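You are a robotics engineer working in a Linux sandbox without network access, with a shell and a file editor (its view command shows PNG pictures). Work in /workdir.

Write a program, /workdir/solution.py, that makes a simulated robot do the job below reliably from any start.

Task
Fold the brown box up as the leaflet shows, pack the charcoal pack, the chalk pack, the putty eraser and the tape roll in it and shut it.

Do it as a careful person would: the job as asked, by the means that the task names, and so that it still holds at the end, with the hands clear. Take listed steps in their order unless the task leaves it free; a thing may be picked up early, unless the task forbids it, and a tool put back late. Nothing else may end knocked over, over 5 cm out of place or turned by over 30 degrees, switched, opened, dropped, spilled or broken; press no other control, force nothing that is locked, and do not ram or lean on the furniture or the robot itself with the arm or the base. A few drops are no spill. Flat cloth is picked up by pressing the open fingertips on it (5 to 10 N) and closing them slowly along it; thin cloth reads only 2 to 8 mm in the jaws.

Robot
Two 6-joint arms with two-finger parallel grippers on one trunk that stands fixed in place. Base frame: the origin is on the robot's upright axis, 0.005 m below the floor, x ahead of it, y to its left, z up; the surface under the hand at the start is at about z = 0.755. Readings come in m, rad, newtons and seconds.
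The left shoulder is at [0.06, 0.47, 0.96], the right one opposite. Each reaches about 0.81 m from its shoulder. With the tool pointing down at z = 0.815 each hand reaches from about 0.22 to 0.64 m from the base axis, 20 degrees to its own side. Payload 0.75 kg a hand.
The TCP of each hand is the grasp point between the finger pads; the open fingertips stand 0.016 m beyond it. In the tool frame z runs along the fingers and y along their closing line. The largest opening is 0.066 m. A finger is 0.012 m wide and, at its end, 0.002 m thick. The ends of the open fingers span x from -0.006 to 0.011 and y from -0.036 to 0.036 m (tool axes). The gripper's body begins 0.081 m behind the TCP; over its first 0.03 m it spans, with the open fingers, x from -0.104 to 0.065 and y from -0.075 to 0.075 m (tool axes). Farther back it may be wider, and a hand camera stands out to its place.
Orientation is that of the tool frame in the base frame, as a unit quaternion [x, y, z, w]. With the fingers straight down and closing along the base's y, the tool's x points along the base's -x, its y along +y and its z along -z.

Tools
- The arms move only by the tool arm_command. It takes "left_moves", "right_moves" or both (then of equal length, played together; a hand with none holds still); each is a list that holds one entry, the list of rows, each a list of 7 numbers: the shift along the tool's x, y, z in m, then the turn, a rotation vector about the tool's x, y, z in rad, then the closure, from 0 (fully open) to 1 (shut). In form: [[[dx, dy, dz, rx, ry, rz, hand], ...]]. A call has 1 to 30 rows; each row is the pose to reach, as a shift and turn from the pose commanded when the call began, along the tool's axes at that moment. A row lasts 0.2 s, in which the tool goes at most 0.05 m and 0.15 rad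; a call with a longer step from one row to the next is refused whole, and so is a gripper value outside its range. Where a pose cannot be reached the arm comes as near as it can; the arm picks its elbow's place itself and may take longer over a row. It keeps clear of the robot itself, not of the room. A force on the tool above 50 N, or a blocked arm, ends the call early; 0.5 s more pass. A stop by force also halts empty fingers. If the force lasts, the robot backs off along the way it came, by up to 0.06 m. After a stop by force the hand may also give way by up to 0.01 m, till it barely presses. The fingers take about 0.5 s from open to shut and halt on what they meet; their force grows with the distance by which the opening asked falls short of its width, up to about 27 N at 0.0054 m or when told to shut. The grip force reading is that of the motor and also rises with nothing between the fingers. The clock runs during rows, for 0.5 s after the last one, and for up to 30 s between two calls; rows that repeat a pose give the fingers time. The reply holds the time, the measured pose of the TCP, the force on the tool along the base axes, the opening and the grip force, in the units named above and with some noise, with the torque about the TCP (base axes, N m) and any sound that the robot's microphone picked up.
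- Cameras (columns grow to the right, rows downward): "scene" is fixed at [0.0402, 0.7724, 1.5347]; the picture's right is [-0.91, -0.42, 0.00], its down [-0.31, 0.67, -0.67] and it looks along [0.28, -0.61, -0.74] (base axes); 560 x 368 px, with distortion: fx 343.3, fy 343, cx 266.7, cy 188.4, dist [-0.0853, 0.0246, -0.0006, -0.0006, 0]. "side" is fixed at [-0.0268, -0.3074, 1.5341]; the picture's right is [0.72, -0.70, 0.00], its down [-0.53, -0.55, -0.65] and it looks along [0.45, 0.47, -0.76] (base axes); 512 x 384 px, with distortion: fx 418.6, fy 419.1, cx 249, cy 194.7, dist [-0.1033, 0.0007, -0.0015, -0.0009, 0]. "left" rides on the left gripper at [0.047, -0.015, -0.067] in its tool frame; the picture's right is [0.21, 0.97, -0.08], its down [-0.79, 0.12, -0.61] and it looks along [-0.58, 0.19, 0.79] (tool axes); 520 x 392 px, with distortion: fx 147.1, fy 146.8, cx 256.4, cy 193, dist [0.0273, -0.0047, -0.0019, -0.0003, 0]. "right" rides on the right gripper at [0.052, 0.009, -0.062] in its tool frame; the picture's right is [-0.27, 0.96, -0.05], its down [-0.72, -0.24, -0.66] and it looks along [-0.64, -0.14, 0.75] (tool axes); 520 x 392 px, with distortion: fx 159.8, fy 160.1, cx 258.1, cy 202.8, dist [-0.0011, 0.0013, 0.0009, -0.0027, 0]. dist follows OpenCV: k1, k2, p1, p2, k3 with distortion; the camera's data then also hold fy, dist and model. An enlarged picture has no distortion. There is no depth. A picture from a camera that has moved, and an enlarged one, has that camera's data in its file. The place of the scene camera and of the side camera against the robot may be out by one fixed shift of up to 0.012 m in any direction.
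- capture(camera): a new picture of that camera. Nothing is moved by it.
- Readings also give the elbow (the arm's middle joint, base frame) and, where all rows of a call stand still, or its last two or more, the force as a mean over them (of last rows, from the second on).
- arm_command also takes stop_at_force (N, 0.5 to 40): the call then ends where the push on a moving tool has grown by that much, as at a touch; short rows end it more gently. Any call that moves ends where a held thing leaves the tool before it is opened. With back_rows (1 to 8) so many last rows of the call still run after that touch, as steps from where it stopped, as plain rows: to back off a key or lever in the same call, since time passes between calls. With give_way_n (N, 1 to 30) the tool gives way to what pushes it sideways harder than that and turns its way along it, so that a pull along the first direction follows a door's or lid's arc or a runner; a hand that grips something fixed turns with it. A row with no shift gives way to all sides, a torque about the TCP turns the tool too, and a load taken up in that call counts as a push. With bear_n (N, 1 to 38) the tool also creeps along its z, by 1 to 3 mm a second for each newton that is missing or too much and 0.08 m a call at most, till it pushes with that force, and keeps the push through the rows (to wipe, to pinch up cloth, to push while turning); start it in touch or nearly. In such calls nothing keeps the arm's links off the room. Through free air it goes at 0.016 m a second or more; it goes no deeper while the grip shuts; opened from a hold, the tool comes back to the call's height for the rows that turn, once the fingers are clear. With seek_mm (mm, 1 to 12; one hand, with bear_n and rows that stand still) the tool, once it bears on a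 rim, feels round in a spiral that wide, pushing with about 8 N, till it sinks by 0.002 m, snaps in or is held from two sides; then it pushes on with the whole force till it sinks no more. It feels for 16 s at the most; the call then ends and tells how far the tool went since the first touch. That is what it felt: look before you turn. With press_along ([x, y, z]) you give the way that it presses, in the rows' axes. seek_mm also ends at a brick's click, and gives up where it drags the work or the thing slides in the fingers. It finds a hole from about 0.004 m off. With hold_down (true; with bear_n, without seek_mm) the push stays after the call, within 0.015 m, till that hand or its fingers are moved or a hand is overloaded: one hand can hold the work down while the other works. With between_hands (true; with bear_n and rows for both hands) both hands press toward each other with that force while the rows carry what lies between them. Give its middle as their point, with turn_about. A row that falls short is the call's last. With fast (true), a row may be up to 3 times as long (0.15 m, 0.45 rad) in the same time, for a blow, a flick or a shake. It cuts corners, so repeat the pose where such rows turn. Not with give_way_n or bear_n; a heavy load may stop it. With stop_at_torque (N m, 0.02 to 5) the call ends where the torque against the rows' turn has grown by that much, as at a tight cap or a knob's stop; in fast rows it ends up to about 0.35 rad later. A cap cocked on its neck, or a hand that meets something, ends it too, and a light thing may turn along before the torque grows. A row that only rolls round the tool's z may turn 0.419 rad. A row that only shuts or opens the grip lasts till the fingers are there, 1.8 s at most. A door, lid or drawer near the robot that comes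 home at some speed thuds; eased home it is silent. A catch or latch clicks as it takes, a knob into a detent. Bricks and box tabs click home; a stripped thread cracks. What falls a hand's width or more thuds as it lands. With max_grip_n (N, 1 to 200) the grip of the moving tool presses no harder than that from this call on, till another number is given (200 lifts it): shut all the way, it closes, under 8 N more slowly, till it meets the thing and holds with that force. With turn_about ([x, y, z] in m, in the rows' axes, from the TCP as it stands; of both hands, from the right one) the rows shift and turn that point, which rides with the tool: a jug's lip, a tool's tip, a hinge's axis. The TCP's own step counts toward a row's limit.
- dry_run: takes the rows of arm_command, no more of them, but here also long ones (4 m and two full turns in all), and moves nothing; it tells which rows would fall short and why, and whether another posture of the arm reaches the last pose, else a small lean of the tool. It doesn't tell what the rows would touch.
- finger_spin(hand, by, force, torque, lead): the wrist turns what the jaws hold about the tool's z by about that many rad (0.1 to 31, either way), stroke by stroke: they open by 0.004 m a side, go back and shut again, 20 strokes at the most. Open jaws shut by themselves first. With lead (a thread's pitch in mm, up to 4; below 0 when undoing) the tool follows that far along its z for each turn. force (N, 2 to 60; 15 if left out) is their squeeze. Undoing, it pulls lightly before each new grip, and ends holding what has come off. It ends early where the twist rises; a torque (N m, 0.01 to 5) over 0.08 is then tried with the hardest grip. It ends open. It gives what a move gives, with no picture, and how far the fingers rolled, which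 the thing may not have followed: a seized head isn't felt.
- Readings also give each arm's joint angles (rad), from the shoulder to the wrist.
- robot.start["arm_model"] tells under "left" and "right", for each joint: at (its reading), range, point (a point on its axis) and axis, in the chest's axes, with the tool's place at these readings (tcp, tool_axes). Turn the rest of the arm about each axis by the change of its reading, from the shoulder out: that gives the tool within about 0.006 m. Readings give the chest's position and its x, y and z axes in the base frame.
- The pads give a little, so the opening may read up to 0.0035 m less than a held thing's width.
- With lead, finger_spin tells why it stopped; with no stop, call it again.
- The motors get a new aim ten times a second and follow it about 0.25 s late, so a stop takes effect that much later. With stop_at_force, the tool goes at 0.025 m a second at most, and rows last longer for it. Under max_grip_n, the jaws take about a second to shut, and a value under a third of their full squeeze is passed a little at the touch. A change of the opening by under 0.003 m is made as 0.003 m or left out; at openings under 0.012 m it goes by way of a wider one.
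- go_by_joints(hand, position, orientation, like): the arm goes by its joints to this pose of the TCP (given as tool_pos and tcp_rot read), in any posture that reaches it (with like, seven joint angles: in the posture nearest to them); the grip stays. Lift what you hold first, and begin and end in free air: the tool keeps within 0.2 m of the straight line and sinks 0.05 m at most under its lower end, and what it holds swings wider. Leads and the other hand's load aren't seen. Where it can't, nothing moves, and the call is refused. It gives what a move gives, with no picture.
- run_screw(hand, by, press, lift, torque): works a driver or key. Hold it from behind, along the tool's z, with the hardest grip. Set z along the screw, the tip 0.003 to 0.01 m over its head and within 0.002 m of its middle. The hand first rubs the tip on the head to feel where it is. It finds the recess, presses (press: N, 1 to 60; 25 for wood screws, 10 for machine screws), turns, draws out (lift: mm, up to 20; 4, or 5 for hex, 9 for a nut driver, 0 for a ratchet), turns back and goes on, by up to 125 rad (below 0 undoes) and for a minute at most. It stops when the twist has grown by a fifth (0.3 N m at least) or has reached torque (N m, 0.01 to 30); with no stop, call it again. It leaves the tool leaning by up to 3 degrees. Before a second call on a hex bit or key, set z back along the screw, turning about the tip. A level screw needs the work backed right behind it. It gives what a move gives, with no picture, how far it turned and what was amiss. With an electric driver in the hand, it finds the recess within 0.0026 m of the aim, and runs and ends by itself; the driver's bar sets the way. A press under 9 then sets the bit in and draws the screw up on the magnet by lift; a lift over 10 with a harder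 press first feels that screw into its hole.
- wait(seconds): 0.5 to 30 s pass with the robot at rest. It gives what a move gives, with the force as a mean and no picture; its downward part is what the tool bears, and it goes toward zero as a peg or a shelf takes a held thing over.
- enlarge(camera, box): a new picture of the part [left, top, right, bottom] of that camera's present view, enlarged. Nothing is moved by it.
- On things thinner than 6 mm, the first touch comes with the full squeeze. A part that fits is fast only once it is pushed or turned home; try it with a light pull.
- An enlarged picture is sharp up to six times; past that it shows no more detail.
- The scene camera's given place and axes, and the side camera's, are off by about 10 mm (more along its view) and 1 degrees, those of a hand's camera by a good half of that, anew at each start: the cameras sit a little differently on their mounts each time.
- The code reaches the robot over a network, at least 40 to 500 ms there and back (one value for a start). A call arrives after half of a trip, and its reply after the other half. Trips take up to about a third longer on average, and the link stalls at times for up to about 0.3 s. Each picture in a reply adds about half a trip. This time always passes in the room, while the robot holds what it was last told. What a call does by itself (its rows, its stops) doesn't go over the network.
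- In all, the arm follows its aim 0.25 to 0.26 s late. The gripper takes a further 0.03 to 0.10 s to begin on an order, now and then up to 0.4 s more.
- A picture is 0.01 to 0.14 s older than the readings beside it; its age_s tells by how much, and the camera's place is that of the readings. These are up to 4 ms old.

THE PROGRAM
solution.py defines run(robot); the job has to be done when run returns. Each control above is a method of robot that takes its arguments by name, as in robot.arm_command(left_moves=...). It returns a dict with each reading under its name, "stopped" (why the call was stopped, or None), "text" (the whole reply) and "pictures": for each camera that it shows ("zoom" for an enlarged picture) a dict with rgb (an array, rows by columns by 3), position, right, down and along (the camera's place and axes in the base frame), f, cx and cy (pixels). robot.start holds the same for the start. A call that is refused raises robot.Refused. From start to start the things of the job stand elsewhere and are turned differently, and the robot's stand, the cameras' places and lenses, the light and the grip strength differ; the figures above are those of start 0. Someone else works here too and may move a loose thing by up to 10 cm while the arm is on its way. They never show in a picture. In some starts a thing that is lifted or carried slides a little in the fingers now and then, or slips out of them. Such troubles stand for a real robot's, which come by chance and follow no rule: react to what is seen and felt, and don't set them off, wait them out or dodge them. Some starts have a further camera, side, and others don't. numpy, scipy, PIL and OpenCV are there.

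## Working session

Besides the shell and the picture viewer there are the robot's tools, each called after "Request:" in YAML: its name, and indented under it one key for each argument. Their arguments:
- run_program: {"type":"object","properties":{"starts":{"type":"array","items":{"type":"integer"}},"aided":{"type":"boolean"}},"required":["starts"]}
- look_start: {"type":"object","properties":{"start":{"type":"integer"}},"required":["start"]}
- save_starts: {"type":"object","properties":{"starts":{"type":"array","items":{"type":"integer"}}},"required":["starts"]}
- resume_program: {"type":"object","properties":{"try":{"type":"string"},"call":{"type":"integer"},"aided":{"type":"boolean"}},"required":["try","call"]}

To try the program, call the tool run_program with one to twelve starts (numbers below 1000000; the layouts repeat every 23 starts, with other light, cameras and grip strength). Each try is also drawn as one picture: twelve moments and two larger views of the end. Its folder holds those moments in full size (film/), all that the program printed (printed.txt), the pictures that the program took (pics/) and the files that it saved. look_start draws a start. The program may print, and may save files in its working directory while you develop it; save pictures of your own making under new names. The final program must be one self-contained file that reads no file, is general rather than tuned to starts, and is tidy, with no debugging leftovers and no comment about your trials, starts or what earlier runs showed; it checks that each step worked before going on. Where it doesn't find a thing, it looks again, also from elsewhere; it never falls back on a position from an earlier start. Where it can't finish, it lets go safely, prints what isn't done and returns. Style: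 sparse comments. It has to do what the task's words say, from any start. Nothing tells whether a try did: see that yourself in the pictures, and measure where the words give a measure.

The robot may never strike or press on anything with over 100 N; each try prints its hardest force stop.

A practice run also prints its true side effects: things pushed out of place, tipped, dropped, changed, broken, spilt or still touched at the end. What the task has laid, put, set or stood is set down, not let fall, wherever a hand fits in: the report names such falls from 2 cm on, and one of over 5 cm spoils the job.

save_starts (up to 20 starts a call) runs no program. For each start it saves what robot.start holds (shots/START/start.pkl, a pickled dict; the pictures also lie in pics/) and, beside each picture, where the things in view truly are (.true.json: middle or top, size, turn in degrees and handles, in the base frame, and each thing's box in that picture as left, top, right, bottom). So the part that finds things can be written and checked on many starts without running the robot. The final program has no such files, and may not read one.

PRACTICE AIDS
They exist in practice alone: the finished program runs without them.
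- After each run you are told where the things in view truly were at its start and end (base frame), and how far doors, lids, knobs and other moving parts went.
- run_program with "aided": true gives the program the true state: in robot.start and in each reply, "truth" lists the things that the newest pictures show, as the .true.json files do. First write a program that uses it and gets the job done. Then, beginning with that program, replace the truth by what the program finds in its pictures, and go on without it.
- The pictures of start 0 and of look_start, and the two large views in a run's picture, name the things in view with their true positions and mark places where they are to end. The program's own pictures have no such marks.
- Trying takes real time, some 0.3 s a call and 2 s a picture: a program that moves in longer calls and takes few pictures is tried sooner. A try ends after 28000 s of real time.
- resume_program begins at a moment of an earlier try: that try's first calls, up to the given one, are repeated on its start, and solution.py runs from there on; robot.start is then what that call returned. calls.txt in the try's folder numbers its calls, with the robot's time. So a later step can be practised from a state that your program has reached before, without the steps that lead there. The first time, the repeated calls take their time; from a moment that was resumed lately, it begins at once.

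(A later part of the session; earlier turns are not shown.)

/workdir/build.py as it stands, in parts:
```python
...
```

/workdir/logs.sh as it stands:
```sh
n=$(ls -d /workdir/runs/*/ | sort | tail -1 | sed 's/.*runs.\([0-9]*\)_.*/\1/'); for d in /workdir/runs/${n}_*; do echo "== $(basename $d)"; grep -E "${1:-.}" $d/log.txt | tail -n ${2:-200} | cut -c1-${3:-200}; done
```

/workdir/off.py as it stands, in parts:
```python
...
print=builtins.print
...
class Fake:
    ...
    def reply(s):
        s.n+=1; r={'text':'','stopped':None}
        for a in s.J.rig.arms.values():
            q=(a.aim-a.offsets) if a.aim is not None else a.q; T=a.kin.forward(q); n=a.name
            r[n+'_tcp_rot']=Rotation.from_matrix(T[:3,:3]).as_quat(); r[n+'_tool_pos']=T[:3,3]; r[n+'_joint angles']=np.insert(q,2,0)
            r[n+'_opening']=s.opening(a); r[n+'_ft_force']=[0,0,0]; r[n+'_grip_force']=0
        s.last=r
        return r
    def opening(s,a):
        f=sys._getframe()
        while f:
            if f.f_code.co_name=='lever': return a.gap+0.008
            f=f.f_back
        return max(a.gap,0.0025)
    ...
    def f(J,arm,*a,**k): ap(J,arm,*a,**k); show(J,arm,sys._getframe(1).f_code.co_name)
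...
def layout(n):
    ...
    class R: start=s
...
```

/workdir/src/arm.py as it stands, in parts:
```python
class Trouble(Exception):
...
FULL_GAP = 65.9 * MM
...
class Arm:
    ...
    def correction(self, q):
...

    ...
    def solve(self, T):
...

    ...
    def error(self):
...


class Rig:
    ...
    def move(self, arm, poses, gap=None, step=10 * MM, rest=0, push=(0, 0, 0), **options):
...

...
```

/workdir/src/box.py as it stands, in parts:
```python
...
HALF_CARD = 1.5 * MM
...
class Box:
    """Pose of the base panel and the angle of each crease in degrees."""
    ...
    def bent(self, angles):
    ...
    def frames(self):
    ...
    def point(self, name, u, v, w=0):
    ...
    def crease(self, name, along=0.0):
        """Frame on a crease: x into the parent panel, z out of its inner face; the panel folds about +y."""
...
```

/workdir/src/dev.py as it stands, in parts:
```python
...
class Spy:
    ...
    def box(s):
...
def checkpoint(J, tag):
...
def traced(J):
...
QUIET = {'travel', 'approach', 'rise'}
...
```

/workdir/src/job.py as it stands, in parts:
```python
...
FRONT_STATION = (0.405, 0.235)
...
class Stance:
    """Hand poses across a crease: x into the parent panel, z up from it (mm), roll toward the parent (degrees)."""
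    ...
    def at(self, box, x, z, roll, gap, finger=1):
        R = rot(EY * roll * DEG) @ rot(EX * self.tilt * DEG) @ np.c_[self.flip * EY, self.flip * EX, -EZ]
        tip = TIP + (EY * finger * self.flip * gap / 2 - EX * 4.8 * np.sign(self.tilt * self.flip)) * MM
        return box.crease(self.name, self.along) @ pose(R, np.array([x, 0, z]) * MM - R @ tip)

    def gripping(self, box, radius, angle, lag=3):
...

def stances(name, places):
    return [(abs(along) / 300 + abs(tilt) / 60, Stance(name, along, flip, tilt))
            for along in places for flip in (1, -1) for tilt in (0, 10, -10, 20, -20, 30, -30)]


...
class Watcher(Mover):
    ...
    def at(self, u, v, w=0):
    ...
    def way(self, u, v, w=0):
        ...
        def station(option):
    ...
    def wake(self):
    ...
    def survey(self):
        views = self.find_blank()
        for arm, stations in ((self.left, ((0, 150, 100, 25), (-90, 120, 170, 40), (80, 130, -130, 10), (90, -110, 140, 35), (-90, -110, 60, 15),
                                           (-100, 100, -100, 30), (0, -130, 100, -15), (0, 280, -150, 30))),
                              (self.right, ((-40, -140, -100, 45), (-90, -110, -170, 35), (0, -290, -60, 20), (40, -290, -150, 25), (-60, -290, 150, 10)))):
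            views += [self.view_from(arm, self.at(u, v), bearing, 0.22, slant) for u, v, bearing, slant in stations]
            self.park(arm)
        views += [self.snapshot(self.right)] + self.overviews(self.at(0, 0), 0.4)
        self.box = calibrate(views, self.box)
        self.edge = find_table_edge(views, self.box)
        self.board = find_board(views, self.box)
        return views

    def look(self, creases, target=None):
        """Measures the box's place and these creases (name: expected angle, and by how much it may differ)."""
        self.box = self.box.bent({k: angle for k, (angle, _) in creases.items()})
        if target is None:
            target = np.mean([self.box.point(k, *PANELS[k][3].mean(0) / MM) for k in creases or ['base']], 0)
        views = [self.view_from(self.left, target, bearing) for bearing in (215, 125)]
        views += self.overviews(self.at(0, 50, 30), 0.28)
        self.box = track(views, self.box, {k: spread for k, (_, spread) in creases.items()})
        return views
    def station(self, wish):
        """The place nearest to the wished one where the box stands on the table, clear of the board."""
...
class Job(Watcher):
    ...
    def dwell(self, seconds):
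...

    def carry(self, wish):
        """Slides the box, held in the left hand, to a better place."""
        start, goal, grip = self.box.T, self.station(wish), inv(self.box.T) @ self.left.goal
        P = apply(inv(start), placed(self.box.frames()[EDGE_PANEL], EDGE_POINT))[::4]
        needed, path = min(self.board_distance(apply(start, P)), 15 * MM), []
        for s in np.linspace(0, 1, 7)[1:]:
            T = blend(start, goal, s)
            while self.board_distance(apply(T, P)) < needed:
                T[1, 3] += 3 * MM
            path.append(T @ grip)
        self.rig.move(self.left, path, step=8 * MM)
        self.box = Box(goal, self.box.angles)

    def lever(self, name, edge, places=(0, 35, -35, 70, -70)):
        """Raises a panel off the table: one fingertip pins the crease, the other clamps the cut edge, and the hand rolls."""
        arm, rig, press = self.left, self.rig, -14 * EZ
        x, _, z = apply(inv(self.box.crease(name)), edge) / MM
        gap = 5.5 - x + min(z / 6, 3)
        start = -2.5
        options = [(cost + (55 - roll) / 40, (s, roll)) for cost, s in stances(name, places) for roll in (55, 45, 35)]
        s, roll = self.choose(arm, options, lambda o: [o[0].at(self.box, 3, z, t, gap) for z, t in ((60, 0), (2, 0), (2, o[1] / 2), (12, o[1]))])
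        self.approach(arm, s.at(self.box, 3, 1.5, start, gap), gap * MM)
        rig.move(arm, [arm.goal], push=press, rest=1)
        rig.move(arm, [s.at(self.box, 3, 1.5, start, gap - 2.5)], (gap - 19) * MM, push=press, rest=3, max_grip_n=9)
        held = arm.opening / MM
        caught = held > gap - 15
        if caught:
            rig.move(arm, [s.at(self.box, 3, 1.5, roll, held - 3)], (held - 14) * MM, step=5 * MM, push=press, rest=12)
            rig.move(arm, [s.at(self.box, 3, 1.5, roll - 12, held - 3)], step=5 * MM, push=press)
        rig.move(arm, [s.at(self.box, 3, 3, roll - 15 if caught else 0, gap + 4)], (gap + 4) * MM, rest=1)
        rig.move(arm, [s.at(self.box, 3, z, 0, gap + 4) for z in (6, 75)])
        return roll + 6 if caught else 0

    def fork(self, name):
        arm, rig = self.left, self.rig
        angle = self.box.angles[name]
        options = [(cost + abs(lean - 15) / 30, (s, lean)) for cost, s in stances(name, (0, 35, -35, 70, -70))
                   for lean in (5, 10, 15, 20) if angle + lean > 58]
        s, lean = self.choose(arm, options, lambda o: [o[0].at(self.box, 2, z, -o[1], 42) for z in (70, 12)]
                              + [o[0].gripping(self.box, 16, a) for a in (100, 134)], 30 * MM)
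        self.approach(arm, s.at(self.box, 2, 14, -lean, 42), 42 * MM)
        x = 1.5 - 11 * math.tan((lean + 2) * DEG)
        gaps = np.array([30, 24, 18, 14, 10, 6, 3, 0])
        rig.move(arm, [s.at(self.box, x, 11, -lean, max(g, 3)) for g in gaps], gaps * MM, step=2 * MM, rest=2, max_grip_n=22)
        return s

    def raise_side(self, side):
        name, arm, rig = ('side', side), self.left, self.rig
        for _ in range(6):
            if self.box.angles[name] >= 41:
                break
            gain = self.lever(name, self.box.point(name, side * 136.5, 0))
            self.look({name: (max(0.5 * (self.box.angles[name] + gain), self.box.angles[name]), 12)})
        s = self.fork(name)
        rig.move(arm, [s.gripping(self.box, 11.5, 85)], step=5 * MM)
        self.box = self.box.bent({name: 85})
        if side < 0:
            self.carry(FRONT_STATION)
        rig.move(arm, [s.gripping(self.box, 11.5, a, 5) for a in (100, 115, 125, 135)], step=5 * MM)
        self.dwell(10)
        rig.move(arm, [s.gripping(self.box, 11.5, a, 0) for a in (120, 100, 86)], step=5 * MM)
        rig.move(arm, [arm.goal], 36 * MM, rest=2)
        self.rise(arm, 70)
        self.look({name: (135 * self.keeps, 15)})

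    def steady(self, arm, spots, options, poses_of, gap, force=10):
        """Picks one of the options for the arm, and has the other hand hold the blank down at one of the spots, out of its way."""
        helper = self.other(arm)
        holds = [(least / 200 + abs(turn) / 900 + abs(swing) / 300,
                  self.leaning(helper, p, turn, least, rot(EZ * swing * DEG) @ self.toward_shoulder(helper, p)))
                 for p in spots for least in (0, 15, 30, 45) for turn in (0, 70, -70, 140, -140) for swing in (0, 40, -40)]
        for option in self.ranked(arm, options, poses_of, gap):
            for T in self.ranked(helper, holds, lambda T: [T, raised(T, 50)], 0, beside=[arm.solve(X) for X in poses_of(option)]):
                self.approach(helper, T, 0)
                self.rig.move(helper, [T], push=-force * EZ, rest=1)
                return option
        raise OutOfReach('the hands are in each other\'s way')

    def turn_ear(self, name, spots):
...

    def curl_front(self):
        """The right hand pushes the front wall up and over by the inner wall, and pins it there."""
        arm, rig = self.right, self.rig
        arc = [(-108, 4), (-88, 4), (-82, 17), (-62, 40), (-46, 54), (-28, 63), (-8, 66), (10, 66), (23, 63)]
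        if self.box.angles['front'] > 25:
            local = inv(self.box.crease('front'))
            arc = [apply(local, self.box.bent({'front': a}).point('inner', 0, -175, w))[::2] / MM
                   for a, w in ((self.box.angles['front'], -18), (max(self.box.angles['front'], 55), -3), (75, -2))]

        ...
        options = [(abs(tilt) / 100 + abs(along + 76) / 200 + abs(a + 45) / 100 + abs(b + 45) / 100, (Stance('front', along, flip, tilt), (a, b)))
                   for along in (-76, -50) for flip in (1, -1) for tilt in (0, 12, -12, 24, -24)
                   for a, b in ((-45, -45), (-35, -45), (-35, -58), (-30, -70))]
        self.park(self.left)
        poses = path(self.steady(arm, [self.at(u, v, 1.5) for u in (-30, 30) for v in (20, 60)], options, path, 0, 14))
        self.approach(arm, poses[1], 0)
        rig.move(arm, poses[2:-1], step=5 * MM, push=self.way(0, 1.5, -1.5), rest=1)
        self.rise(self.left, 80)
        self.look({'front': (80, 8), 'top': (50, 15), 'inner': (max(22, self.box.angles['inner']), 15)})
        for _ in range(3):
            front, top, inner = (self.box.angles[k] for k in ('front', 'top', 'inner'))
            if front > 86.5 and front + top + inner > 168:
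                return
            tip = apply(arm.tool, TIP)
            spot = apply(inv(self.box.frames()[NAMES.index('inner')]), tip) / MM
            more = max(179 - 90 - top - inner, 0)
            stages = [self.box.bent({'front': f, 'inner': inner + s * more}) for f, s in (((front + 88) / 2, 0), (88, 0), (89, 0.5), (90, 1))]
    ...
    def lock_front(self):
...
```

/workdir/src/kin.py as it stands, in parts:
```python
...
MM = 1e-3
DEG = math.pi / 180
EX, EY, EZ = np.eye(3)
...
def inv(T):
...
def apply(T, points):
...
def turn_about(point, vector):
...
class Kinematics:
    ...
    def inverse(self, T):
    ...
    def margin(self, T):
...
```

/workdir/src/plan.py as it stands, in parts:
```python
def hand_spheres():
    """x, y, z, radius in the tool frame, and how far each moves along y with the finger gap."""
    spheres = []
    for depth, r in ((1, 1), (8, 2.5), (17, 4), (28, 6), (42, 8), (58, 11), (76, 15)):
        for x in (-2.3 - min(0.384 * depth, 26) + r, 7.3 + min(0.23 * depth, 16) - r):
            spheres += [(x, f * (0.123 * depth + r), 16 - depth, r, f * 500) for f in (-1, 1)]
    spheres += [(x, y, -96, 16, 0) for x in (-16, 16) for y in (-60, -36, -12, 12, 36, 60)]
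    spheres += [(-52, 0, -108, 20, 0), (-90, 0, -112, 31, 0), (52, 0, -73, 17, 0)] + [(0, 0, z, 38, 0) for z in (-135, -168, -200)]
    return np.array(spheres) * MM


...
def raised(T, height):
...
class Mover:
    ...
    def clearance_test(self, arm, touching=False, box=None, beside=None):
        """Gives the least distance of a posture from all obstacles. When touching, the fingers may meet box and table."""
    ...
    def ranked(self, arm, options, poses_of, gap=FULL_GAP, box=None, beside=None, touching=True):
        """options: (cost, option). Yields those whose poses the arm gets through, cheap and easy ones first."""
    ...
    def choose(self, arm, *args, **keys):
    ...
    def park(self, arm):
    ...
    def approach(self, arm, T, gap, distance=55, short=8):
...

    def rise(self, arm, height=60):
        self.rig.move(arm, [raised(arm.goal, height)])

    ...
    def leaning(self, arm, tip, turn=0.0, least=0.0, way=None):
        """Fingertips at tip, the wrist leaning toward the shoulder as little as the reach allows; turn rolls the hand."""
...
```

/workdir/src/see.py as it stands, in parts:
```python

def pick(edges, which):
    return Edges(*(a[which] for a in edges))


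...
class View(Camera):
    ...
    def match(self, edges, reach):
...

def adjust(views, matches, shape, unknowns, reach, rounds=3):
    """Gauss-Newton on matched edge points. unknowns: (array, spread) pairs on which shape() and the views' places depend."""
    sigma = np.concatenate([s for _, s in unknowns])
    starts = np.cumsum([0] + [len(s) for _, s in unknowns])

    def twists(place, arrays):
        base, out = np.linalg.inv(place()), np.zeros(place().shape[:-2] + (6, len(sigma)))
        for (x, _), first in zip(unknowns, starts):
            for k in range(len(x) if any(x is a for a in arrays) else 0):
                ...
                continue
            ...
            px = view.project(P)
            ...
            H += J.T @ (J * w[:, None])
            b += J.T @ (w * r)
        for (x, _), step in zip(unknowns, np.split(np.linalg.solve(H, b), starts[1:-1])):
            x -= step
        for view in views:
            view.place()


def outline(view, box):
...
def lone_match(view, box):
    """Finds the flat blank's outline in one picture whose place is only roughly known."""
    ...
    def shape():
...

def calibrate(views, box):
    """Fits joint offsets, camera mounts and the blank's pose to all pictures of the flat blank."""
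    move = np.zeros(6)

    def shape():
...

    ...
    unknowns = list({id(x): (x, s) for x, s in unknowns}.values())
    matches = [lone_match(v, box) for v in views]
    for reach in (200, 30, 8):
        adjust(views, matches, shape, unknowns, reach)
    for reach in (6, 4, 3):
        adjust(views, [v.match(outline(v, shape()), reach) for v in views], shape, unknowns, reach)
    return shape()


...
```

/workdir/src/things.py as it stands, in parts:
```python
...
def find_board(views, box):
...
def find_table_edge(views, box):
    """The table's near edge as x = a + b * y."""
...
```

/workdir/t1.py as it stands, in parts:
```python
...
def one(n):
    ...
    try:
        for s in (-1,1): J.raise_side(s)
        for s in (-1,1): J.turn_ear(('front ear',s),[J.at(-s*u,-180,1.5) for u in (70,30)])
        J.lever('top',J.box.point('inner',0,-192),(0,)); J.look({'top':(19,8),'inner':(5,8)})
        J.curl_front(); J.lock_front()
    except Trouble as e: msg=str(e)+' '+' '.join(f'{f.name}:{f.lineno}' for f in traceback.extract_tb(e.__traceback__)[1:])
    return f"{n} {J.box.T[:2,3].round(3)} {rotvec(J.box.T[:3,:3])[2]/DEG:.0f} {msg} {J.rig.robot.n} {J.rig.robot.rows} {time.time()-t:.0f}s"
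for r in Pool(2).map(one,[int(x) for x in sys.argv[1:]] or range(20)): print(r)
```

```bash
cd /workdir && cp -r src src_ctx4 && python3 - <<'E'
import re
def sub(f,a,b,cnt=1):
    s=open(f).read(); assert a in s,(f,a); open(f,'w').write(s.replace(a,b,cnt))
sub('src/see.py','def adjust(views, matches, shape, unknowns, reach, rounds=3):','def adjust(views, matches, shape, unknowns, reach, touches=(), rounds=3):')
sub('src/see.py','''            b += J.T @ (w * r)
''','''            b += J.T @ (w * r)
        for arm, q, read in touches:
            P = apply(arm.correction(q), read)
            J = np.r_[EZ, np.cross(P, EZ)] @ (twists(lambda: arm.correction(q), [arm.offsets]) - moves[0]) / TOUCH_SPREAD
            H += np.outer(J, J)
            b += J * (P[2] - frames[0, 2, 3] - HALF_CARD) / TOUCH_SPREAD
''')
sub('src/see.py','''

def pick(edges''','''

TOUCH_SPREAD = 0.15 * MM


def pick(edges''')
sub('src/see.py','''def calibrate(views, box):
    """Fits joint offsets, camera mounts and the blank's pose to all pictures of the flat blank."""''','''def calibrate(views, box, touches=()):
    """Fits joint offsets, camera mounts and the blank's pose to all pictures and touches of the flat blank."""''')
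sub('src/see.py','''    matches = [lone_match(v, box) for v in views]
    for reach in (200, 30, 8):
        adjust(views, matches, shape, unknowns, reach)
    for reach in (6, 4, 3):
        adjust(views, [v.match(outline(v, shape()), reach) for v in views], shape, unknowns, reach)''','''    if not touches:
        matches = [lone_match(v, box) for v in views]
        for reach in (200, 30, 8):
            adjust(views, matches, shape, unknowns, reach)
    for reach in (6, 4, 3):
        adjust(views, [v.match(outline(v, shape()), reach) for v in views], shape, unknowns, reach, touches)''')
sub('src/plan.py','for x in (-2.3 - min(0.384 * depth, 26) + r, 7.3 + min(0.23 * depth, 16) - r):','for x in (r - np.clip(2.3 + 0.384 * depth, 6, 28), np.clip(7.3 + 0.23 * depth, 11, 23) - r):')
sub('src/plan.py','''    def rise(self''','''    def touch(self, arm, T):
        """Feels down for the surface near this pose; gives the arm's readings for the lowest point of the fingertips."""
        self.approach(arm, raised(T, 8), 0, 45, 6)
        free = arm.error()[2]
        for height in np.arange(5.5, -15, -2.5):
            self.rig.move(arm, [raised(T, height)])
            if free - arm.error()[2] > 3.5 * MM:
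                break
        corners = apply(arm.read, np.array([(x, y, 16) for x in (-6, 11) for y in (-2, 2)]) * MM)
        found = arm, arm.q, corners[apply(arm.correction(arm.q), corners)[:, 2].argmin()]
        self.rise(arm, 50)
        return found

    def rise(self''')
sub('src/job.py','EX * 4.8 *','EX * 8.5 *')
sub('src/job.py','''        self.edge = find_table_edge(views, self.box)
        self.board = find_board(views, self.box)
''','''        self.edge = find_table_edge(views, self.box)
        self.board = find_board(views, self.box)
        touches = []
        for arm, spots in ((self.right, ((-75, -150), (30, -150), (-75, -40))), (self.left, ((-75, -120), (75, -120), (75, 120), (-75, 120)))):
            for u, v in spots:
                options = [(abs(turn) / 900, self.leaning(arm, self.at(u, v, 1.5), turn)) for turn in (0, 90, -90)]
                for T in self.ranked(arm, options, lambda T: [T, raised(T, 50)], 0):
                    touches.append(self.touch(arm, T))
                    break
            self.park(arm)
        self.box = calibrate(views, self.box, touches)
''')
s=open('src/job.py').read()
a=s.index('    def lever('); b=s.index('    def fork(')
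s=s[:a]+'''    def roll_up(self, name, roll, push, lift=0):
        """Turns the left hand, and with it the clamped panel, about the crease, and lets go."""
        arm, rig, C, T = self.left, self.rig, self.box.crease(name), self.left.goal

        def turned(angle, height):
            return raised(turn_about(C[:3, 3], C[:3, 1] * angle * DEG) @ T, height)

        rig.move(arm, [turned(a, lift * min(a / 30, 1)) for a in range(5, roll + 1, 5)], step=5 * MM, push=push, rest=12)
        rig.move(arm, [turned(roll - 18, lift / 2)], step=5 * MM, push=push)
        rig.move(arm, [turned(roll - 20, 2)], 52 * MM, rest=1)
        rig.move(arm, [turned(0, 8), turned(0, 75)])

    def pry(self, name):
        """Lifts a flat side by its back ear, gripped edge to edge with one fingertip in the slit beside the back wall."""
        arm, rig, angle = self.left, self.rig, max(self.box.angles[name], 0) * DEG
        edge = -43 * math.cos(angle) + 3.8 * math.sin(angle)
        gap = 40.2 * math.cos(angle) - 2.3 * math.sin(angle)
        options = [(cost + (55 - roll) / 60, (s, roll)) for cost, s in stances(name, [112], (0, 6, -6)) for roll in (55, 45, 35, 25)]
        s, roll = self.choose(arm, options, lambda o: [o[0].at(self.box, 0, z, t, gap) for z, t in ((60, -6), (2, -6), (2, o[1] / 2), (6, o[1]))])
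        self.approach(arm, s.at(self.box, edge - 5, -1.5, -6, gap, -1), gap * MM)
        rig.move(arm, [s.at(self.box, edge + 2, -1.5, -6, gap, -1)], step=2 * MM, push=-4 * EZ)
        rig.move(arm, [s.at(self.box, edge + 5, -1.5, 0, gap, -1)], step=2 * MM, push=-7 * EZ, rest=1)
        rig.move(arm, [arm.goal], (gap - 9) * MM, push=-7 * EZ, rest=3, max_grip_n=200)
        self.box.T[:3, 3] += self.box.crease(name)[:3, 0] * 5.5 * MM
        if abs(arm.opening / MM - gap + 2) > 2.5:
            rig.move(arm, [raised(arm.goal, 60)], 50 * MM)
            return 0
        self.roll_up(name, roll, -2 * EZ, 2)
        return roll

    def lever(self, name):
        """Raises a lifted side further: one fingertip pins the crease, the other clamps the cut edge."""
        arm, rig, press = self.left, self.rig, -12 * EZ
        x, _, z = apply(inv(self.box.crease(name)), self.box.point(name, name[1] * 136.5, 0)) / MM
        gap = 7 - x + min(z / 6, 3)
        options = [(cost + (50 - roll) / 40, (s, roll)) for cost, s in stances(name, (0, 35, -35, 70, -70)) for roll in (50, 40, 30)]
        s, roll = self.choose(arm, options, lambda o: [o[0].at(self.box, 2, z, t, gap) for z, t in ((60, 0), (2, 0), (2, o[1] / 2), (12, o[1]))])
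        self.approach(arm, s.at(self.box, 2, 1.5, -1, gap), gap * MM)
        rig.move(arm, [arm.goal], push=press, rest=1)
        rig.move(arm, [s.at(self.box, 1, 1.5, -1, gap - 9)], (gap - 24) * MM, push=press, rest=3, max_grip_n=9)
        self.roll_up(name, roll, press)
        return roll

'''+s[b:]
s=s.replace("gain = self.lever(name, self.box.point(name, side * 136.5, 0))","gain = self.pry(name) if self.box.angles[name] < 12 else self.lever(name)")
s=s.replace('''def stances(name, places):
    return [(abs(along) / 300 + abs(tilt) / 60, Stance(name, along, flip, tilt))
            for along in places for flip in (1, -1) for tilt in (0, 10, -10, 20, -20, 30, -30)]''','''def stances(name, places, tilts=(0, 10, -10, 20, -20, 30, -30)):
    return [(abs(along - places[0]) / 300 + abs(tilt) / 60, Stance(name, along, flip, tilt)) for along in places for flip in (1, -1) for tilt in tilts]''')
a=s.index('    def curl_front('); b=s.index("        self.look({'front': (80, 8)")
s=s[:a]+'''    def grasp(self, arm, s, radius=22):
        T = s.gripping(self.box, radius, self.box.angles[s.name], 0)
        self.approach(arm, T, 26 * MM, 60, 32)
        self.rig.move(arm, [T], 0, rest=4, max_grip_n=22)
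        if not 1 * MM < arm.opening < 13 * MM:
            raise Trouble('a wall of the box is not in the fingers')

    def let_go(self, arm, gap=30):
        self.rig.move(arm, [arm.goal], gap * MM, rest=2)
        self.rise(arm)

    def curl_front(self):
        """The left hand holds the near side upright as a stop; the right one pushes the front wall up and over, and pins it."""
        arm, rig, side = self.right, self.rig, ('side', -1)
        arc = [(-108, 4), (-84, 4), (-79, 17), (-66, 41), (-48, 60), (-28, 71), (-8, 74), (10, 72), (24, 64)]
        flat = self.box.angles['front'] < 25
        if not flat:
            local = inv(self.box.crease('front'))
            arc = [apply(local, self.box.bent({'front': a}).point('inner', 0, -175, w))[::2] / MM
                   for a, w in ((self.box.angles['front'], -18), (max(self.box.angles['front'], 55), -3), (75, -2))]

        def path(option):
            s, rolls = option
            poses = [s.at(self.box, x, z, np.interp(x, (-88, 0), rolls), 0) for x, z in arc]
            return [raised(poses[0], 50)] + poses + [s.at(self.box, 40, 52, rolls[1], 0)]

        options = [(abs(tilt) / 100 + abs(along + 76) / 200 + abs(a + 45) / 100 + abs(b + 45) / 100, (Stance('front', along, flip, tilt), (a, b)))
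                   for along in (-74, -50) for flip in (1, -1) for tilt in (0, 12, -12, 24, -24)
                   for a, b in ((-45, -45), (-35, -45), (-35, -58), (-30, -70))]
        self.park(self.left)
        poses = path(self.choose(arm, options, path, 0))
        s = self.choose(self.left, stances(side, (20, 45, 70)), lambda s: [s.gripping(self.box, r, 85) for r in (80, 22)], 26 * MM,
                        beside=[arm.solve(T) for T in poses])
        self.approach(arm, poses[1], 0)
        self.grasp(self.left, s)
        upright = s.gripping(self.box, 22, 93, 5)
        rig.move(self.left, [upright] + [raised(upright, 28)] * flat, step=5 * MM)
        rig.move(arm, poses[2:3], step=5 * MM)
        rig.move(self.left, [upright], step=5 * MM, push=-3 * EZ)
        rig.move(arm, poses[3:-1], step=5 * MM, push=self.way(0, 1.5, -1.5), rest=1)
        self.let_go(self.left)
'''+s[b:]
s=s.replace("self.look({'front': (80, 8), 'top': (50, 15)","self.look({'front': (90, 8), 'top': (35, 15)")
open('src/job.py','w').write(s)
sub('off.py',"if f.f_code.co_name=='lever': return a.gap+0.008","if f.f_code.co_name in ('lever','pry'): return a.gap+0.008")
sub('t1.py',"        J.lever('top',J.box.point('inner',0,-192),(0,)); J.look({'top':(19,8),'inner':(5,8)})\n","")
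E
time python3 t1.py
```

```text
0 [0.4   0.235] 0 the tabs of the front wall did not click lock_front:1313 184 1713 3s
1 [0.4   0.235] 0 the tabs of the front wall did not click lock_front:1313 186 1744 3s
2 [0.429 0.055] -12 no posture of the left arm suits this step raise_side:1164 fork:1149 choose:870 71 655 1s
3 [0.524 0.187] -5 no posture of the left arm suits this step raise_side:1164 fork:1149 choose:870 71 697 1s
4 [0.4   0.235] 0 the tabs of the front wall did not click lock_front:1313 216 2053 3s
5 [0.4   0.235] 0 the tabs of the front wall did not click lock_front:1313 184 1689 3s
6 [0.417 0.098] 25 no posture of the left arm suits this step raise_side:1162 pry:1119 choose:870 4 15 0s
7 [0.41  0.265] -5 the tabs of the front wall did not click lock_front:1313 197 1862 3s
8 [0.4   0.235] 0 the tabs of the front wall did not click lock_front:1313 216 2068 4s
9 [0.4   0.235] 0 the tabs of the front wall did not click lock_front:1313 184 1729 3s
10 [0.405 0.245] 5 the tabs of the front wall did not click lock_front:1313 184 1734 3s
11 [0.4   0.235] 0 the tabs of the front wall did not click lock_front:1313 215 1998 3s
12 [0.4   0.245] 0 the tabs of the front wall did not click lock_front:1313 227 2116 3s
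13 [0.41  0.235] -5 the tabs of the front wall did not click lock_front:1313 196 1838 3s
14 [0.394 0.28 ] 0 the tabs of the front wall did not click lock_front:1313 197 1827 3s
15 [0.4   0.235] 0 the tabs of the front wall did not click lock_front:1313 185 1714 3s
16 [0.4   0.235] 0 the tabs of the front wall did not click lock_front:1313 196 1849 3s
17 [0.395 0.265] -5 the tabs of the front wall did not click lock_front:1313 197 1857 3s
18 [0.389 0.098] 10 no posture of the left arm suits this step raise_side:1162 pry:1119 choose:870 4 17 0s
19 [0.4   0.235] 0 the tabs of the front wall did not click lock_front:1313 197 1827 3s
real	0m26.810s
user	0m51.190s
sys	0m0.166s
```

```bash
cd /workdir && cat >> off.py <<'E'
def why(J,arm,poses,gap=FULL_GAP,**k):
    c=J.clearance_test(arm,True,**k); out=[]
    for T in poses:
        q=arm.kin.inverse(T)
        out.append('none' if q is None else f"m{arm.kin.margin(T):.2f}(j{np.argmin(np.minimum(q-arm.kin.low,arm.kin.high-q))}) c{c(q,gap)*1000:.0f}")
    return ' | '.join(out)
E
cat > t2.py <<'E'
exec(open('off.py').read())
for n in (6,18,2,3):
    J=layout(n)
    for f in (1,-1):
        s=Stance(('side',-1),112,f,0)
        print(n,f,why(J,J.left,[s.at(J.box,0,z,t,40) for z,t in ((60,-6),(2,-6),(2,12),(6,25),(6,45))]))
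print(J.left.kin.low,J.left.kin.high)
E
python3 t2.py
```

```text
6 1 m0.69(j1) c10 | m0.53(j1) c-8 | m0.64(j1) c25 | m0.68(j1) c27 | m0.52(j1) c15
6 -1 m-0.07(j5) c8 | m-0.03(j5) c-10 | m0.38(j5) c21 | m0.63(j5) c27 | m0.53(j1) c15
18 1 m0.61(j2) c3 | m0.43(j1) c-15 | m0.65(j1) c15 | m0.71(j1) c27 | m0.52(j1) c15
18 -1 m0.19(j5) c2 | m0.15(j5) c-15 | m0.65(j5) c13 | m0.72(j1) c27 | m0.53(j1) c15
2 1 m0.59(j1) c66 | m0.43(j1) c29 | m0.61(j1) c30 | m0.49(j1) c27 | m0.25(j1) c15
2 -1 m0.58(j5) c68 | m0.42(j1) c29 | m0.62(j1) c30 | m0.50(j1) c27 | m0.25(j1) c15
3 1 m0.56(j1) c87 | m0.40(j1) c29 | m0.61(j1) c30 | m0.48(j1) c27 | m0.21(j1) c15
3 -1 m0.56(j1) c87 | m0.39(j1) c29 | m0.61(j1) c30 | m0.48(j1) c27 | m0.21(j1) c15
[-3.054 -1.815  0.035 -3.054 -1.833 -3.054] [3.054 1.222 3.107 3.054 2.199 3.054]
```

```bash
cd /workdir && cat > ed.py <<'E'
def sub(f,a,b,cnt=1):
    f=f if '.' in f else f'src/{f}.py'
    s=open(f).read(); assert a in s,(f,a); open(f,'w').write(s.replace(a,b,cnt))
def between(f,a,b,new):
    f=f'src/{f}.py'; s=open(f).read(); i=s.index(a); j=s.index(b,i+1) if b else len(s); open(f,'w').write(s[:i]+new+s[j:])
E
python3 - <<'E'
from ed import *
sub('job','''        s, roll = self.choose(arm, options, lambda o: [o[0].at(self.box, 0, z, t, gap) for z, t in ((60, -6), (2, -6), (2, o[1] / 2), (6, o[1]))])
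''','''        here, there = self.box, Box(self.station(FRONT_STATION))
        s, roll = self.choose(arm, options, lambda o: [o[0].at(box, 0, z, t, gap) for box, z, t in (
            (here, 60, -6), (here, 2, -6), (there, 2, 0), (there, 2, o[1] / 2), (there, 6, o[1]))])
''')
sub('job','''        self.roll_up(name, roll, -2 * EZ, 2)''','''        self.carry(there.T, 1)
        self.roll_up(name, roll, -2 * EZ, 2)''')
sub('job','''    def carry(self, wish):''','''    def carry(self, goal, lift=0):''')
sub('job','''        start, goal, grip = self.box.T, self.station(wish), inv(self.box.T) @ self.left.goal''','''        start, grip = self.box.T, inv(self.box.T) @ raised(self.left.goal, lift)''')
sub('job','''        if side < 0:
            self.carry(FRONT_STATION)
''','''        self.carry(self.station(FRONT_STATION))
''')
sub('job','''    def steady(''','''    def raise_sides(self):
        first = -1 if self.at(-114, 112)[0] > 0.315 else 1
        for side in (first, -first):
            self.raise_side(side)

    def steady(''')
sub('job',"max(0.5 * (self.box.angles[name] + gain), self.box.angles[name])","max(0.55 * (self.box.angles[name] + gain), self.box.angles[name])")
sub('t1.py',"for s in (-1,1): J.raise_side(s)","J.raise_sides()")
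sub('off.py',"r={'text':'','stopped':None}","r={'text':'click','stopped':None}")
sub('t1.py',"for r in Pool(2).map(one,[int(x) for x in sys.argv[1:]] or range(20)): print(r)","R=Pool(2).map(one,[int(x) for x in sys.argv[1:]] or range(20))\nfor r in R:\n    if ' ok ' not in r or len(R)<5: print(r)\nprint(sum(' ok ' in r for r in R),'ok;',R[0])")
E
python3 t1.py; cat > src/e2.py <<'E'
def experiment(J,rig,L,R,spy):
    traced(J); QUIET.update(('lever','pry','roll_up','touch','fork','pause','raise_side','turn_ear','steady','carry','grasp','let_go'))
    J.wake(); J.survey(); J.raise_sides(); checkpoint(J,'sides')
    for s in (-1,1): J.turn_ear(('front ear',s),[J.at(-s*u,-180,1.5) for u in (70,30)])
    checkpoint(J,'ears')
    J.curl_front(); checkpoint(J,'pin'); J.lock_front()
E
python3 build.py src/e2.py
```

```text
5 [0.405 0.235] 0 no posture of the left arm suits this step raise_sides:1181 raise_side:1167 fork:1152 choose:870 29 281 0s
9 [0.405 0.235] 0 no posture of the left arm suits this step raise_sides:1181 raise_side:1167 fork:1152 choose:870 29 279 0s
12 [0.405 0.245] 0 no posture of the left arm suits this step raise_sides:1181 raise_side:1167 fork:1152 choose:870 29 280 0s
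14 [0.4  0.28] 0 no posture of the left arm suits this step raise_sides:1181 raise_side:1167 fork:1152 choose:870 30 289 0s
16 ok; 0 [0.405 0.235] 0 ok 156 1473 2s
```

```bash
cd /workdir && python3 - <<'E'
from ed import *
between('job','    def fork(','    def raise_sides(','''    def bend_over(self, name):
        """Takes a half-raised side between the fingers and bends it well past upright, as it springs back."""
        arm, rig = self.left, self.rig
        options = [(cost + abs(lean - 15) / 30, (s, lean)) for cost, s in stances(name, (0, 35, -35, 70, -70))
                   for lean in (5, 10, 15, 20) if self.box.angles[name] + lean > 60]
        found = next(self.ranked(arm, options, lambda o: [o[0].at(self.box, 2, z, -o[1], 42) for z in (70, 12)]
                                 + [o[0].gripping(self.box, 16, a) for a in (100, 134)], 30 * MM), None)
        if found is None:
            return self.lever(name)
        s, lean = found
        self.approach(arm, s.at(self.box, 2, 14, -lean, 42), 42 * MM)
        x = 1.5 - 11 * math.tan((lean + 2) * DEG)
        gaps = np.array([30, 24, 18, 14, 10, 6, 3, 0])
        rig.move(arm, [s.at(self.box, x, 11, -lean, max(g, 3)) for g in gaps], gaps * MM, step=2 * MM, rest=2, max_grip_n=22)
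        rig.move(arm, [s.gripping(self.box, 11.5, 85)], step=5 * MM)
        self.box = self.box.bent({name: 85})
        self.carry(self.station(FRONT_STATION))
        rig.move(arm, [s.gripping(self.box, 11.5, a, 5) for a in (100, 115, 125, 135)], step=5 * MM)
        self.dwell(10)
        rig.move(arm, [s.gripping(self.box, 11.5, a, 0) for a in (120, 100, 86)], step=5 * MM)
        self.let_go(arm, 36)
        return 135

    def raise_side(self, name):
        for _ in range(12):
            reached = self.pry(name) if self.box.angles[name] < 12 else self.bend_over(name)
            self.look({name: (max(self.keeps * reached, self.box.angles[name]), 14)})
            if reached == 135 and self.box.angles[name] > 66:
                return
        raise Trouble('a side does not stay up')

''')
sub('job',"self.raise_side(side)","self.raise_side(('side', side))")
sub('job','''        self.roll_up(name, roll, press)
        return roll''','''        self.roll_up(name, roll, press)
        return self.box.angles[name] + roll''')
sub('src/e2.py',"'fork'","'bend_over'")
E
python3 t1.py; python3 build.py src/e2.py
```

```text
14 [0.4  0.28] 0 the hands are in each other's way turn_ear:1208 steady:1194 106 1002 2s
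17 [0.4   0.265] -5 the hands are in each other's way turn_ear:1208 steady:1194 94 901 2s
18 ok; 0 [0.405 0.235] 0 ok 156 1470 3s
```

Request:
run_program:
  starts: [0,2]
  aided: true

```text
start 0: the program ran to its end; ended at 868 s after 365 calls; force stops 0; side effects: kit box inner is still touched; picture: runs/045_start0/film.png
truly, at the start (base frame, m): brown box middle [0.468, 0.219, 0.756], turned 13.0 degrees; charcoal pack middle [0.326, -0.111, 0.771], turned 107.0 degrees; brown box inside top [0.468, 0.221, 0.758], turned 13.0 degrees; chalk pack middle [0.409, -0.101, 0.771], turned 160.0 degrees; putty eraser middle [0.484, -0.08, 0.771], turned 111.0 degrees; tape roll middle [0.576, -0.013, 0.771], turned -128.0 degrees; narrow green board middle [0.447, -0.073, 0.758], turned 108.0 degrees; red drape middle [0.419, -0.323, 0.773], its own corners [[0.386, -0.309, 0.755], [0.342, -0.379, 0.772], [0.495, -0.379, 0.755], [0.438, -0.234, 0.755]], 28% lying open; brown box left side middle [0.357, 0.193, 0.756], turned to 0.0 degrees (shut 90.0, open 0.0); brown box left front ear middle [0.386, 0.074, 0.756], turned to -0.0 degrees (shut 90.0, open 0.0); brown box left back ear middle [0.33, 0.308, 0.756], turned to 0.0 degrees (shut 90.0, open 0.0); brown box inner wall middle [0.508, 0.053, 0.756], turned to 0.0 degrees (shut 90.0, open 0.0); brown box front wall middle [0.496, 0.103, 0.756], turned to -0.0 degrees (shut 90.0, open 0.0); brown box wall top middle [0.502, 0.078, 0.756], turned to -0.0 degrees (shut 90.0, open 0.0); brown box back wall middle [0.44, 0.335, 0.756], turned to -0.0 degrees (shut 90.0, open 0.0); brown box left lid wing middle [0.311, 0.425, 0.756], turned to 0.0 degrees (shut 90.0, open 0.0)
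truly, at the end (base frame, m): brown box middle [0.408, 0.35, 0.756], turned -11.0 degrees; charcoal pack middle [0.326, -0.111, 0.771], turned 107.0 degrees; brown box inside top [0.408, 0.351, 0.758], turned -11.0 degrees; chalk pack middle [0.409, -0.101, 0.771], turned 160.0 degrees; putty eraser middle [0.484, -0.08, 0.771], turned 111.0 degrees; tape roll middle [0.576, -0.013, 0.771], turned -128.0 degrees; brown box inner wall middle [0.38, 0.215, 0.817], turned to 1.5 degrees (shut 90.0, open 0.0); brown box wall top middle [0.382, 0.225, 0.794], turned to 14.6 degrees (shut 90.0, open 0.0); brown box left front ear middle [0.324, 0.271, 0.783], turned to 88.3 degrees (shut 90.0, open 0.0); brown box front wall middle [0.385, 0.241, 0.773], turned to 49.6 degrees (shut 90.0, open 0.0); brown box right front ear middle [0.454, 0.244, 0.783], turned to 88.1 degrees (shut 90.0, open 0.0); brown box left side middle [0.315, 0.369, 0.779], turned to 81.5 degrees (shut 90.0, open 0.0); brown box right side middle [0.5, 0.331, 0.779], turned to 81.6 degrees (shut 90.0, open 0.0); brown box left back ear middle [0.338, 0.485, 0.778], turned to -1.0 degrees (shut 90.0, open 0.0); brown box back wall middle [0.431, 0.467, 0.756], turned to -0.0 degrees (shut 90.0, open 0.0); brown box right back ear middle [0.524, 0.447, 0.778], turned to -1.0 degrees (shut 90.0, open 0.0)
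truly, parts that move: brown box left side turns from 90 (shut) to 0 (open) degrees: 0 at the start, -0.8 to 137.2 on the way, 81.5 at the end; brown box left front ear turns from 90 (shut) to 0 (open) degrees: -0 at the start, -3.9 to 148.2 on the way, 88.3 at the end; brown box left back ear turns from 90 (shut) to 0 (open) degrees: 0 at the start, -4.1 to 0 on the way, -1 at the end; brown box inner wall turns from 90 (shut) to 0 (open) degrees: 0 at the start, 0 to 11 on the way, 1.5 at the end; brown box front wall turns from 90 (shut) to 0 (open) degrees: -0 at the start, -3.1 to 90.7 on the way, 49.6 at the end; brown box wall top turns from 90 (shut) to 0 (open) degrees: -0 at the start, -0.1 to 35 on the way, 14.6 at the end; brown box back wall turns from 90 (shut) to 0 (open) degrees: -0 at the start, -1.7 to 0.7 on the way, -0 at the end; brown box left lid wing turns from 90 (shut) to 0 (open) degrees: 0 at the start, 0 to 0.4 on the way, 0.4 at the end

start 2: the program ran to its end; ended at 568 s after 284 calls; force stops 0; side effects: none; picture: runs/045_start2/film.png
truly, at the start (base frame, m): brown box middle [0.425, 0.055, 0.745], turned -12.0 degrees; charcoal pack middle [0.48, -0.273, 0.76], turned 85.0 degrees; brown box inside top [0.426, 0.057, 0.746], turned -12.0 degrees; chalk pack middle [0.393, -0.245, 0.76], turned -92.0 degrees; putty eraser middle [0.332, -0.24, 0.759], turned -142.0 degrees; tape roll middle [0.276, -0.197, 0.76], turned 174.0 degrees; brown box left side middle [0.314, 0.078, 0.745], turned to 0.0 degrees (shut 90.0, open 0.0); brown box left front ear middle [0.289, -0.041, 0.745], turned to -0.0 degrees (shut 90.0, open 0.0); brown box front wall middle [0.401, -0.062, 0.745], turned to -0.0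 degrees (shut 90.0, open 0.0); brown box wall top middle [0.396, -0.087, 0.745], turned to 0.0 degrees (shut 90.0, open 0.0); brown box inner wall middle [0.391, -0.112, 0.745], turned to 0.0 degrees (shut 90.0, open 0.0); brown box left back ear middle [0.338, 0.194, 0.745], turned to 0.0 degrees (shut 90.0, open 0.0); brown box back wall middle [0.45, 0.172, 0.745], turned to -0.0 degrees (shut 90.0, open 0.0); brown box right side middle [0.537, 0.032, 0.745], turned to 0.0 degrees (shut 90.0, open 0.0); red drape middle [0.322, -0.421, 0.762], its own corners [[0.293, -0.4, 0.744], [0.235, -0.459, 0.76], [0.382, -0.494, 0.744], [0.361, -0.339, 0.744]], 28% lying open; brown box right front ear middle [0.512, -0.087, 0.745], turned to -0.0 degrees (shut 90.0, open 0.0)
truly, at the end (base frame, m): brown box middle [0.463, 0.045, 0.745], turned -9.0 degrees; charcoal pack middle [0.48, -0.273, 0.76], turned 85.0 degrees; brown box inside top [0.463, 0.047, 0.746], turned -9.0 degrees; chalk pack middle [0.393, -0.245, 0.76], turned -92.0 degrees; putty eraser middle [0.332, -0.24, 0.759], turned -142.0 degrees; tape roll middle [0.276, -0.197, 0.76], turned 174.0 degrees; brown box left side middle [0.35, 0.062, 0.745], turned to 0.0 degrees (shut 90.0, open 0.0); brown box left back ear middle [0.368, 0.179, 0.745], turned to -0.0 degrees (shut 90.0, open 0.0); brown box left front ear middle [0.332, -0.058, 0.745], turned to 0.0 degrees (shut 90.0, open 0.0); brown box back wall middle [0.481, 0.163, 0.745], turned to 0.0 degrees (shut 90.0, open 0.0); brown box front wall middle [0.445, -0.073, 0.745], turned to -0.0 degrees (shut 90.0, open 0.0); brown box wall top middle [0.441, -0.098, 0.745], turned to -0.0 degrees (shut 90.0, open 0.0); brown box left lid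 wing middle [0.395, 0.294, 0.745], turned to 0.0 degrees (shut 90.0, open 0.0); brown box inner wall middle [0.438, -0.124, 0.745], turned to 0.1 degrees (shut 90.0, open 0.0); brown box right side middle [0.576, 0.028, 0.745], turned to 0.0 degrees (shut 90.0, open 0.0); brown box lid middle [0.498, 0.276, 0.745], turned to -0.0 degrees (shut 90.0, open 0.0)
truly, parts that move: brown box left side turns from 90 (shut) to 0 (open) degrees: 0 at the start, 0 to 0.1 on the way, 0 at the end; brown box left front ear turns from 90 (shut) to 0 (open) degrees: -0 at the start, -0 to -0 on the way, 0 at the end; brown box front wall turns from 90 (shut) to 0 (open) degrees: -0 at the start, -0 to -0 on the way, -0 at the end; brown box wall top turns from 90 (shut) to 0 (open) degrees: 0 at the start, 0 to 0 on the way, -0 at the end; brown box inner wall turns from 90 (shut) to 0 (open) degrees: 0 at the start, 0 to 0.1 on the way, 0.1 at the end; brown box left back ear turns from 90 (shut) to 0 (open) degrees: 0 at the start, 0 to 0 on the way, -0 at the end; brown box back wall turns from 90 (shut) to 0 (open) degrees: -0 at the start, -0 to -0 on the way, 0 at the end; brown box right side turns from 90 (shut) to 0 (open) degrees: 0 at the start, 0 to 0 on the way, 0 at the end
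```

```bash
cd /workdir && ./logs.sh . 70 170
```

```text
== 045_start0
#89 SURVEY [477. 218. 758.] off [ 9. -1.  2.] agree 0.97 edge [np.float64(0.24), np.float64(-0.02)] board [454. -73.] [343. 115.   8.]
#103 LOOK [480,219] 14 d[-1,-1] a0.98 s-=0(+0)
#118 LOOK [481,219] 14 d[-1,-1] a0.98 s-=0(+0)
#133 LOOK [482,219] 14 d[-1,0] a0.98 s-=0(+0)
#152 LOOK [410,235] 0 d[-1,-1] a0.92 s-=21(-2)
#170 LOOK [411,234] 0 d[-1,-1] a0.94 s-=38(-0)
  #176 ! stopped in row 20 (left hand): the held thing left the tool; the commanded pose is now the measured one
#186 LOOK [408,234] -1 d[0,-1] a0.94 s-=59(-0)
#205 LOOK [406,236] 0 d[1,-1] a0.91 s-=82(-9)
#225 LOOK [398,238] 0 d[0,-2] a0.93 s+=21(+0)
#243 LOOK [395,239] 0 d[0,-2] a0.93 s+=39(+0)
#259 LOOK [396,239] 0 d[0,-1] a0.98 s+=60(+1)
#279 LOOK [406,237] 0 d[0,-1] a0.98 s+=82(+1)
CHECKPOINT sides call 279
#306 LOOK [404,236] 0 d[0,0] a0.92 fe-=88(-1)
#335 LOOK [407,235] -1 d[0,-1] a0.94 fe+=88(-2)
CHECKPOINT ears call 335
#346 curl_front:25 l e[1,-1,1] g27 [-91.6,46.2,48.9] F[-1,1,-10] o2.0 box [395,237,773] -1 t9 s-=88 fe-=88 fe+=88
#347 curl_front:26 r e[-1,3,2] g21 [-72.7,-184.0,2.0] F[-9,-17,6] o0.0 box [396,240,772] -1 t9 
#348 curl_front:27 l e[1,-3,1] g27 [-91.4,47.9,20.6] F[2,0,8] o2.5 box [398,239,757] -1 t0 front=9 top=5 inner=4 s-=92 s+=82
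#350 curl_front:28 r e[0,1,-1] g21 [-73.8,-73.4,65.2] F[-7,-20,9] o0.0 box [397,239,756] -1 t0 front=91 top=35 inner=11 fe-=90 fe+=94
#358 LOOK [406,292] -8 d[1,-21] a0.51 front=53(+51) top=15(+19) inner=2(+20)
#359 curl_front:39 r e[2,1,7] g22 [-56.9,-72.4,47.3] F[-10,-25,7] o0.0 box [408,350,756] -11 t0 front=50 top=15 inner=2 s-=82 fe-=88 fe+=88
#365 LOOK [418,350] -11 d[-1,-44] a0.46 front=50(+35) top=15(-6) inner=2(+77)
)
    ~~~~~~~~^^^^^^^^^^^^^^^^^^^^^^^^^^^^^^^^^^^^^^^^^^^^^^^^^^^^^^^^^^^^^^^^^^^^^^^^^^^^^^^^^^^^^^^^^^^^^^^^^^^^^^^^^^^^^^^^^^
  File "solution.py", line 445, in move
    self.play({arm: self.line(arm, poses, gap, step, rest, push)}, **options)
                    ~~~~~~~~~^^^^^^^^^^^^^^^^^^^^^^^^^^^^^^^^^^^
  File "solution.py", line 440, in line
    track += [(arm.solve(blend(A, B, (i + 1) / n)), now + (g - now) * (i + 1) / n, push) for i in range(n)]
               ~~~~~~~~~^^^^^^^^^^^^^^^^^^^^^^^^^^
  File "solution.py", line 355, in solve
    raise OutOfReach(f'the {self.name} hand cannot reach {np.round(T[:3, 3], 3)}')
<run_path>.OutOfReach: the right hand cannot reach [0.3 0.2 0.8]
CHECKPOINT end call 365
== 045_start2
#117 SURVEY [423.  56. 744.] off [-2.  1. -1.] agree 0.96 edge [np.float64(0.22), np.float64(0.22)] board [ 377. -234.] [120. 321.   8.]
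#133 LOOK [426,55] -12 d[0,0] a0.99 s-=0(-0)
#148 LOOK [428,55] -12 d[-1,0] a0.99 s-=0(-0)
#163 LOOK [429,55] -12 d[0,0] a0.99 s-=0(-0)
#177 LOOK [432,54] -11 d[-1,0] a0.99 s-=0(-0)
#190 LOOK [435,53] -11 d[0,0] a0.99 s-=0(-0)
#203 LOOK [438,52] -11 d[0,0] a0.99 s-=0(-0)
#216 LOOK [441,51] -11 d[-1,0] a0.99 s-=0(-0)
#229 LOOK [446,51] -10 d[0,0] a0.99 s-=0(-0)
#243 LOOK [450,50] -10 d[0,0] a0.99 s-=0(-0)
#258 LOOK [454,49] -9 d[-1,-1] a0.99 s-=0(-0)
#271 LOOK [456,48] -9 d[0,0] a0.99 s-=0(-0)
#284 LOOK [461,47] -9 d[0,0] a0.99 s-=0(-0)
Traceback (most recent call last):
  File "solution.py", line 1420, in run
    try: experiment(J, J.rig, J.rig.left, J.rig.right, spy)
         ~~~~~~~~~~^^^^^^^^^^^^^^^^^^^^^^^^^^^^^^^^^^^^^^^^
  File "solution.py", line 1493, in experiment
    J.wake(); J.survey(); J.raise_sides(); checkpoint(J,'sides')
                          ~~~~~~~~~~~~~^^
  File "solution.py", line 1181, in raise_sides
    self.raise_side(('side', side))
    ~~~~~~~~~~~~~~~^^^^^^^^^^^^^^^^
  File "solution.py", line 1176, in raise_side
    raise Trouble('a side does not stay up')
<run_path>.Trouble: a side does not stay up
CHECKPOINT end call 284
```

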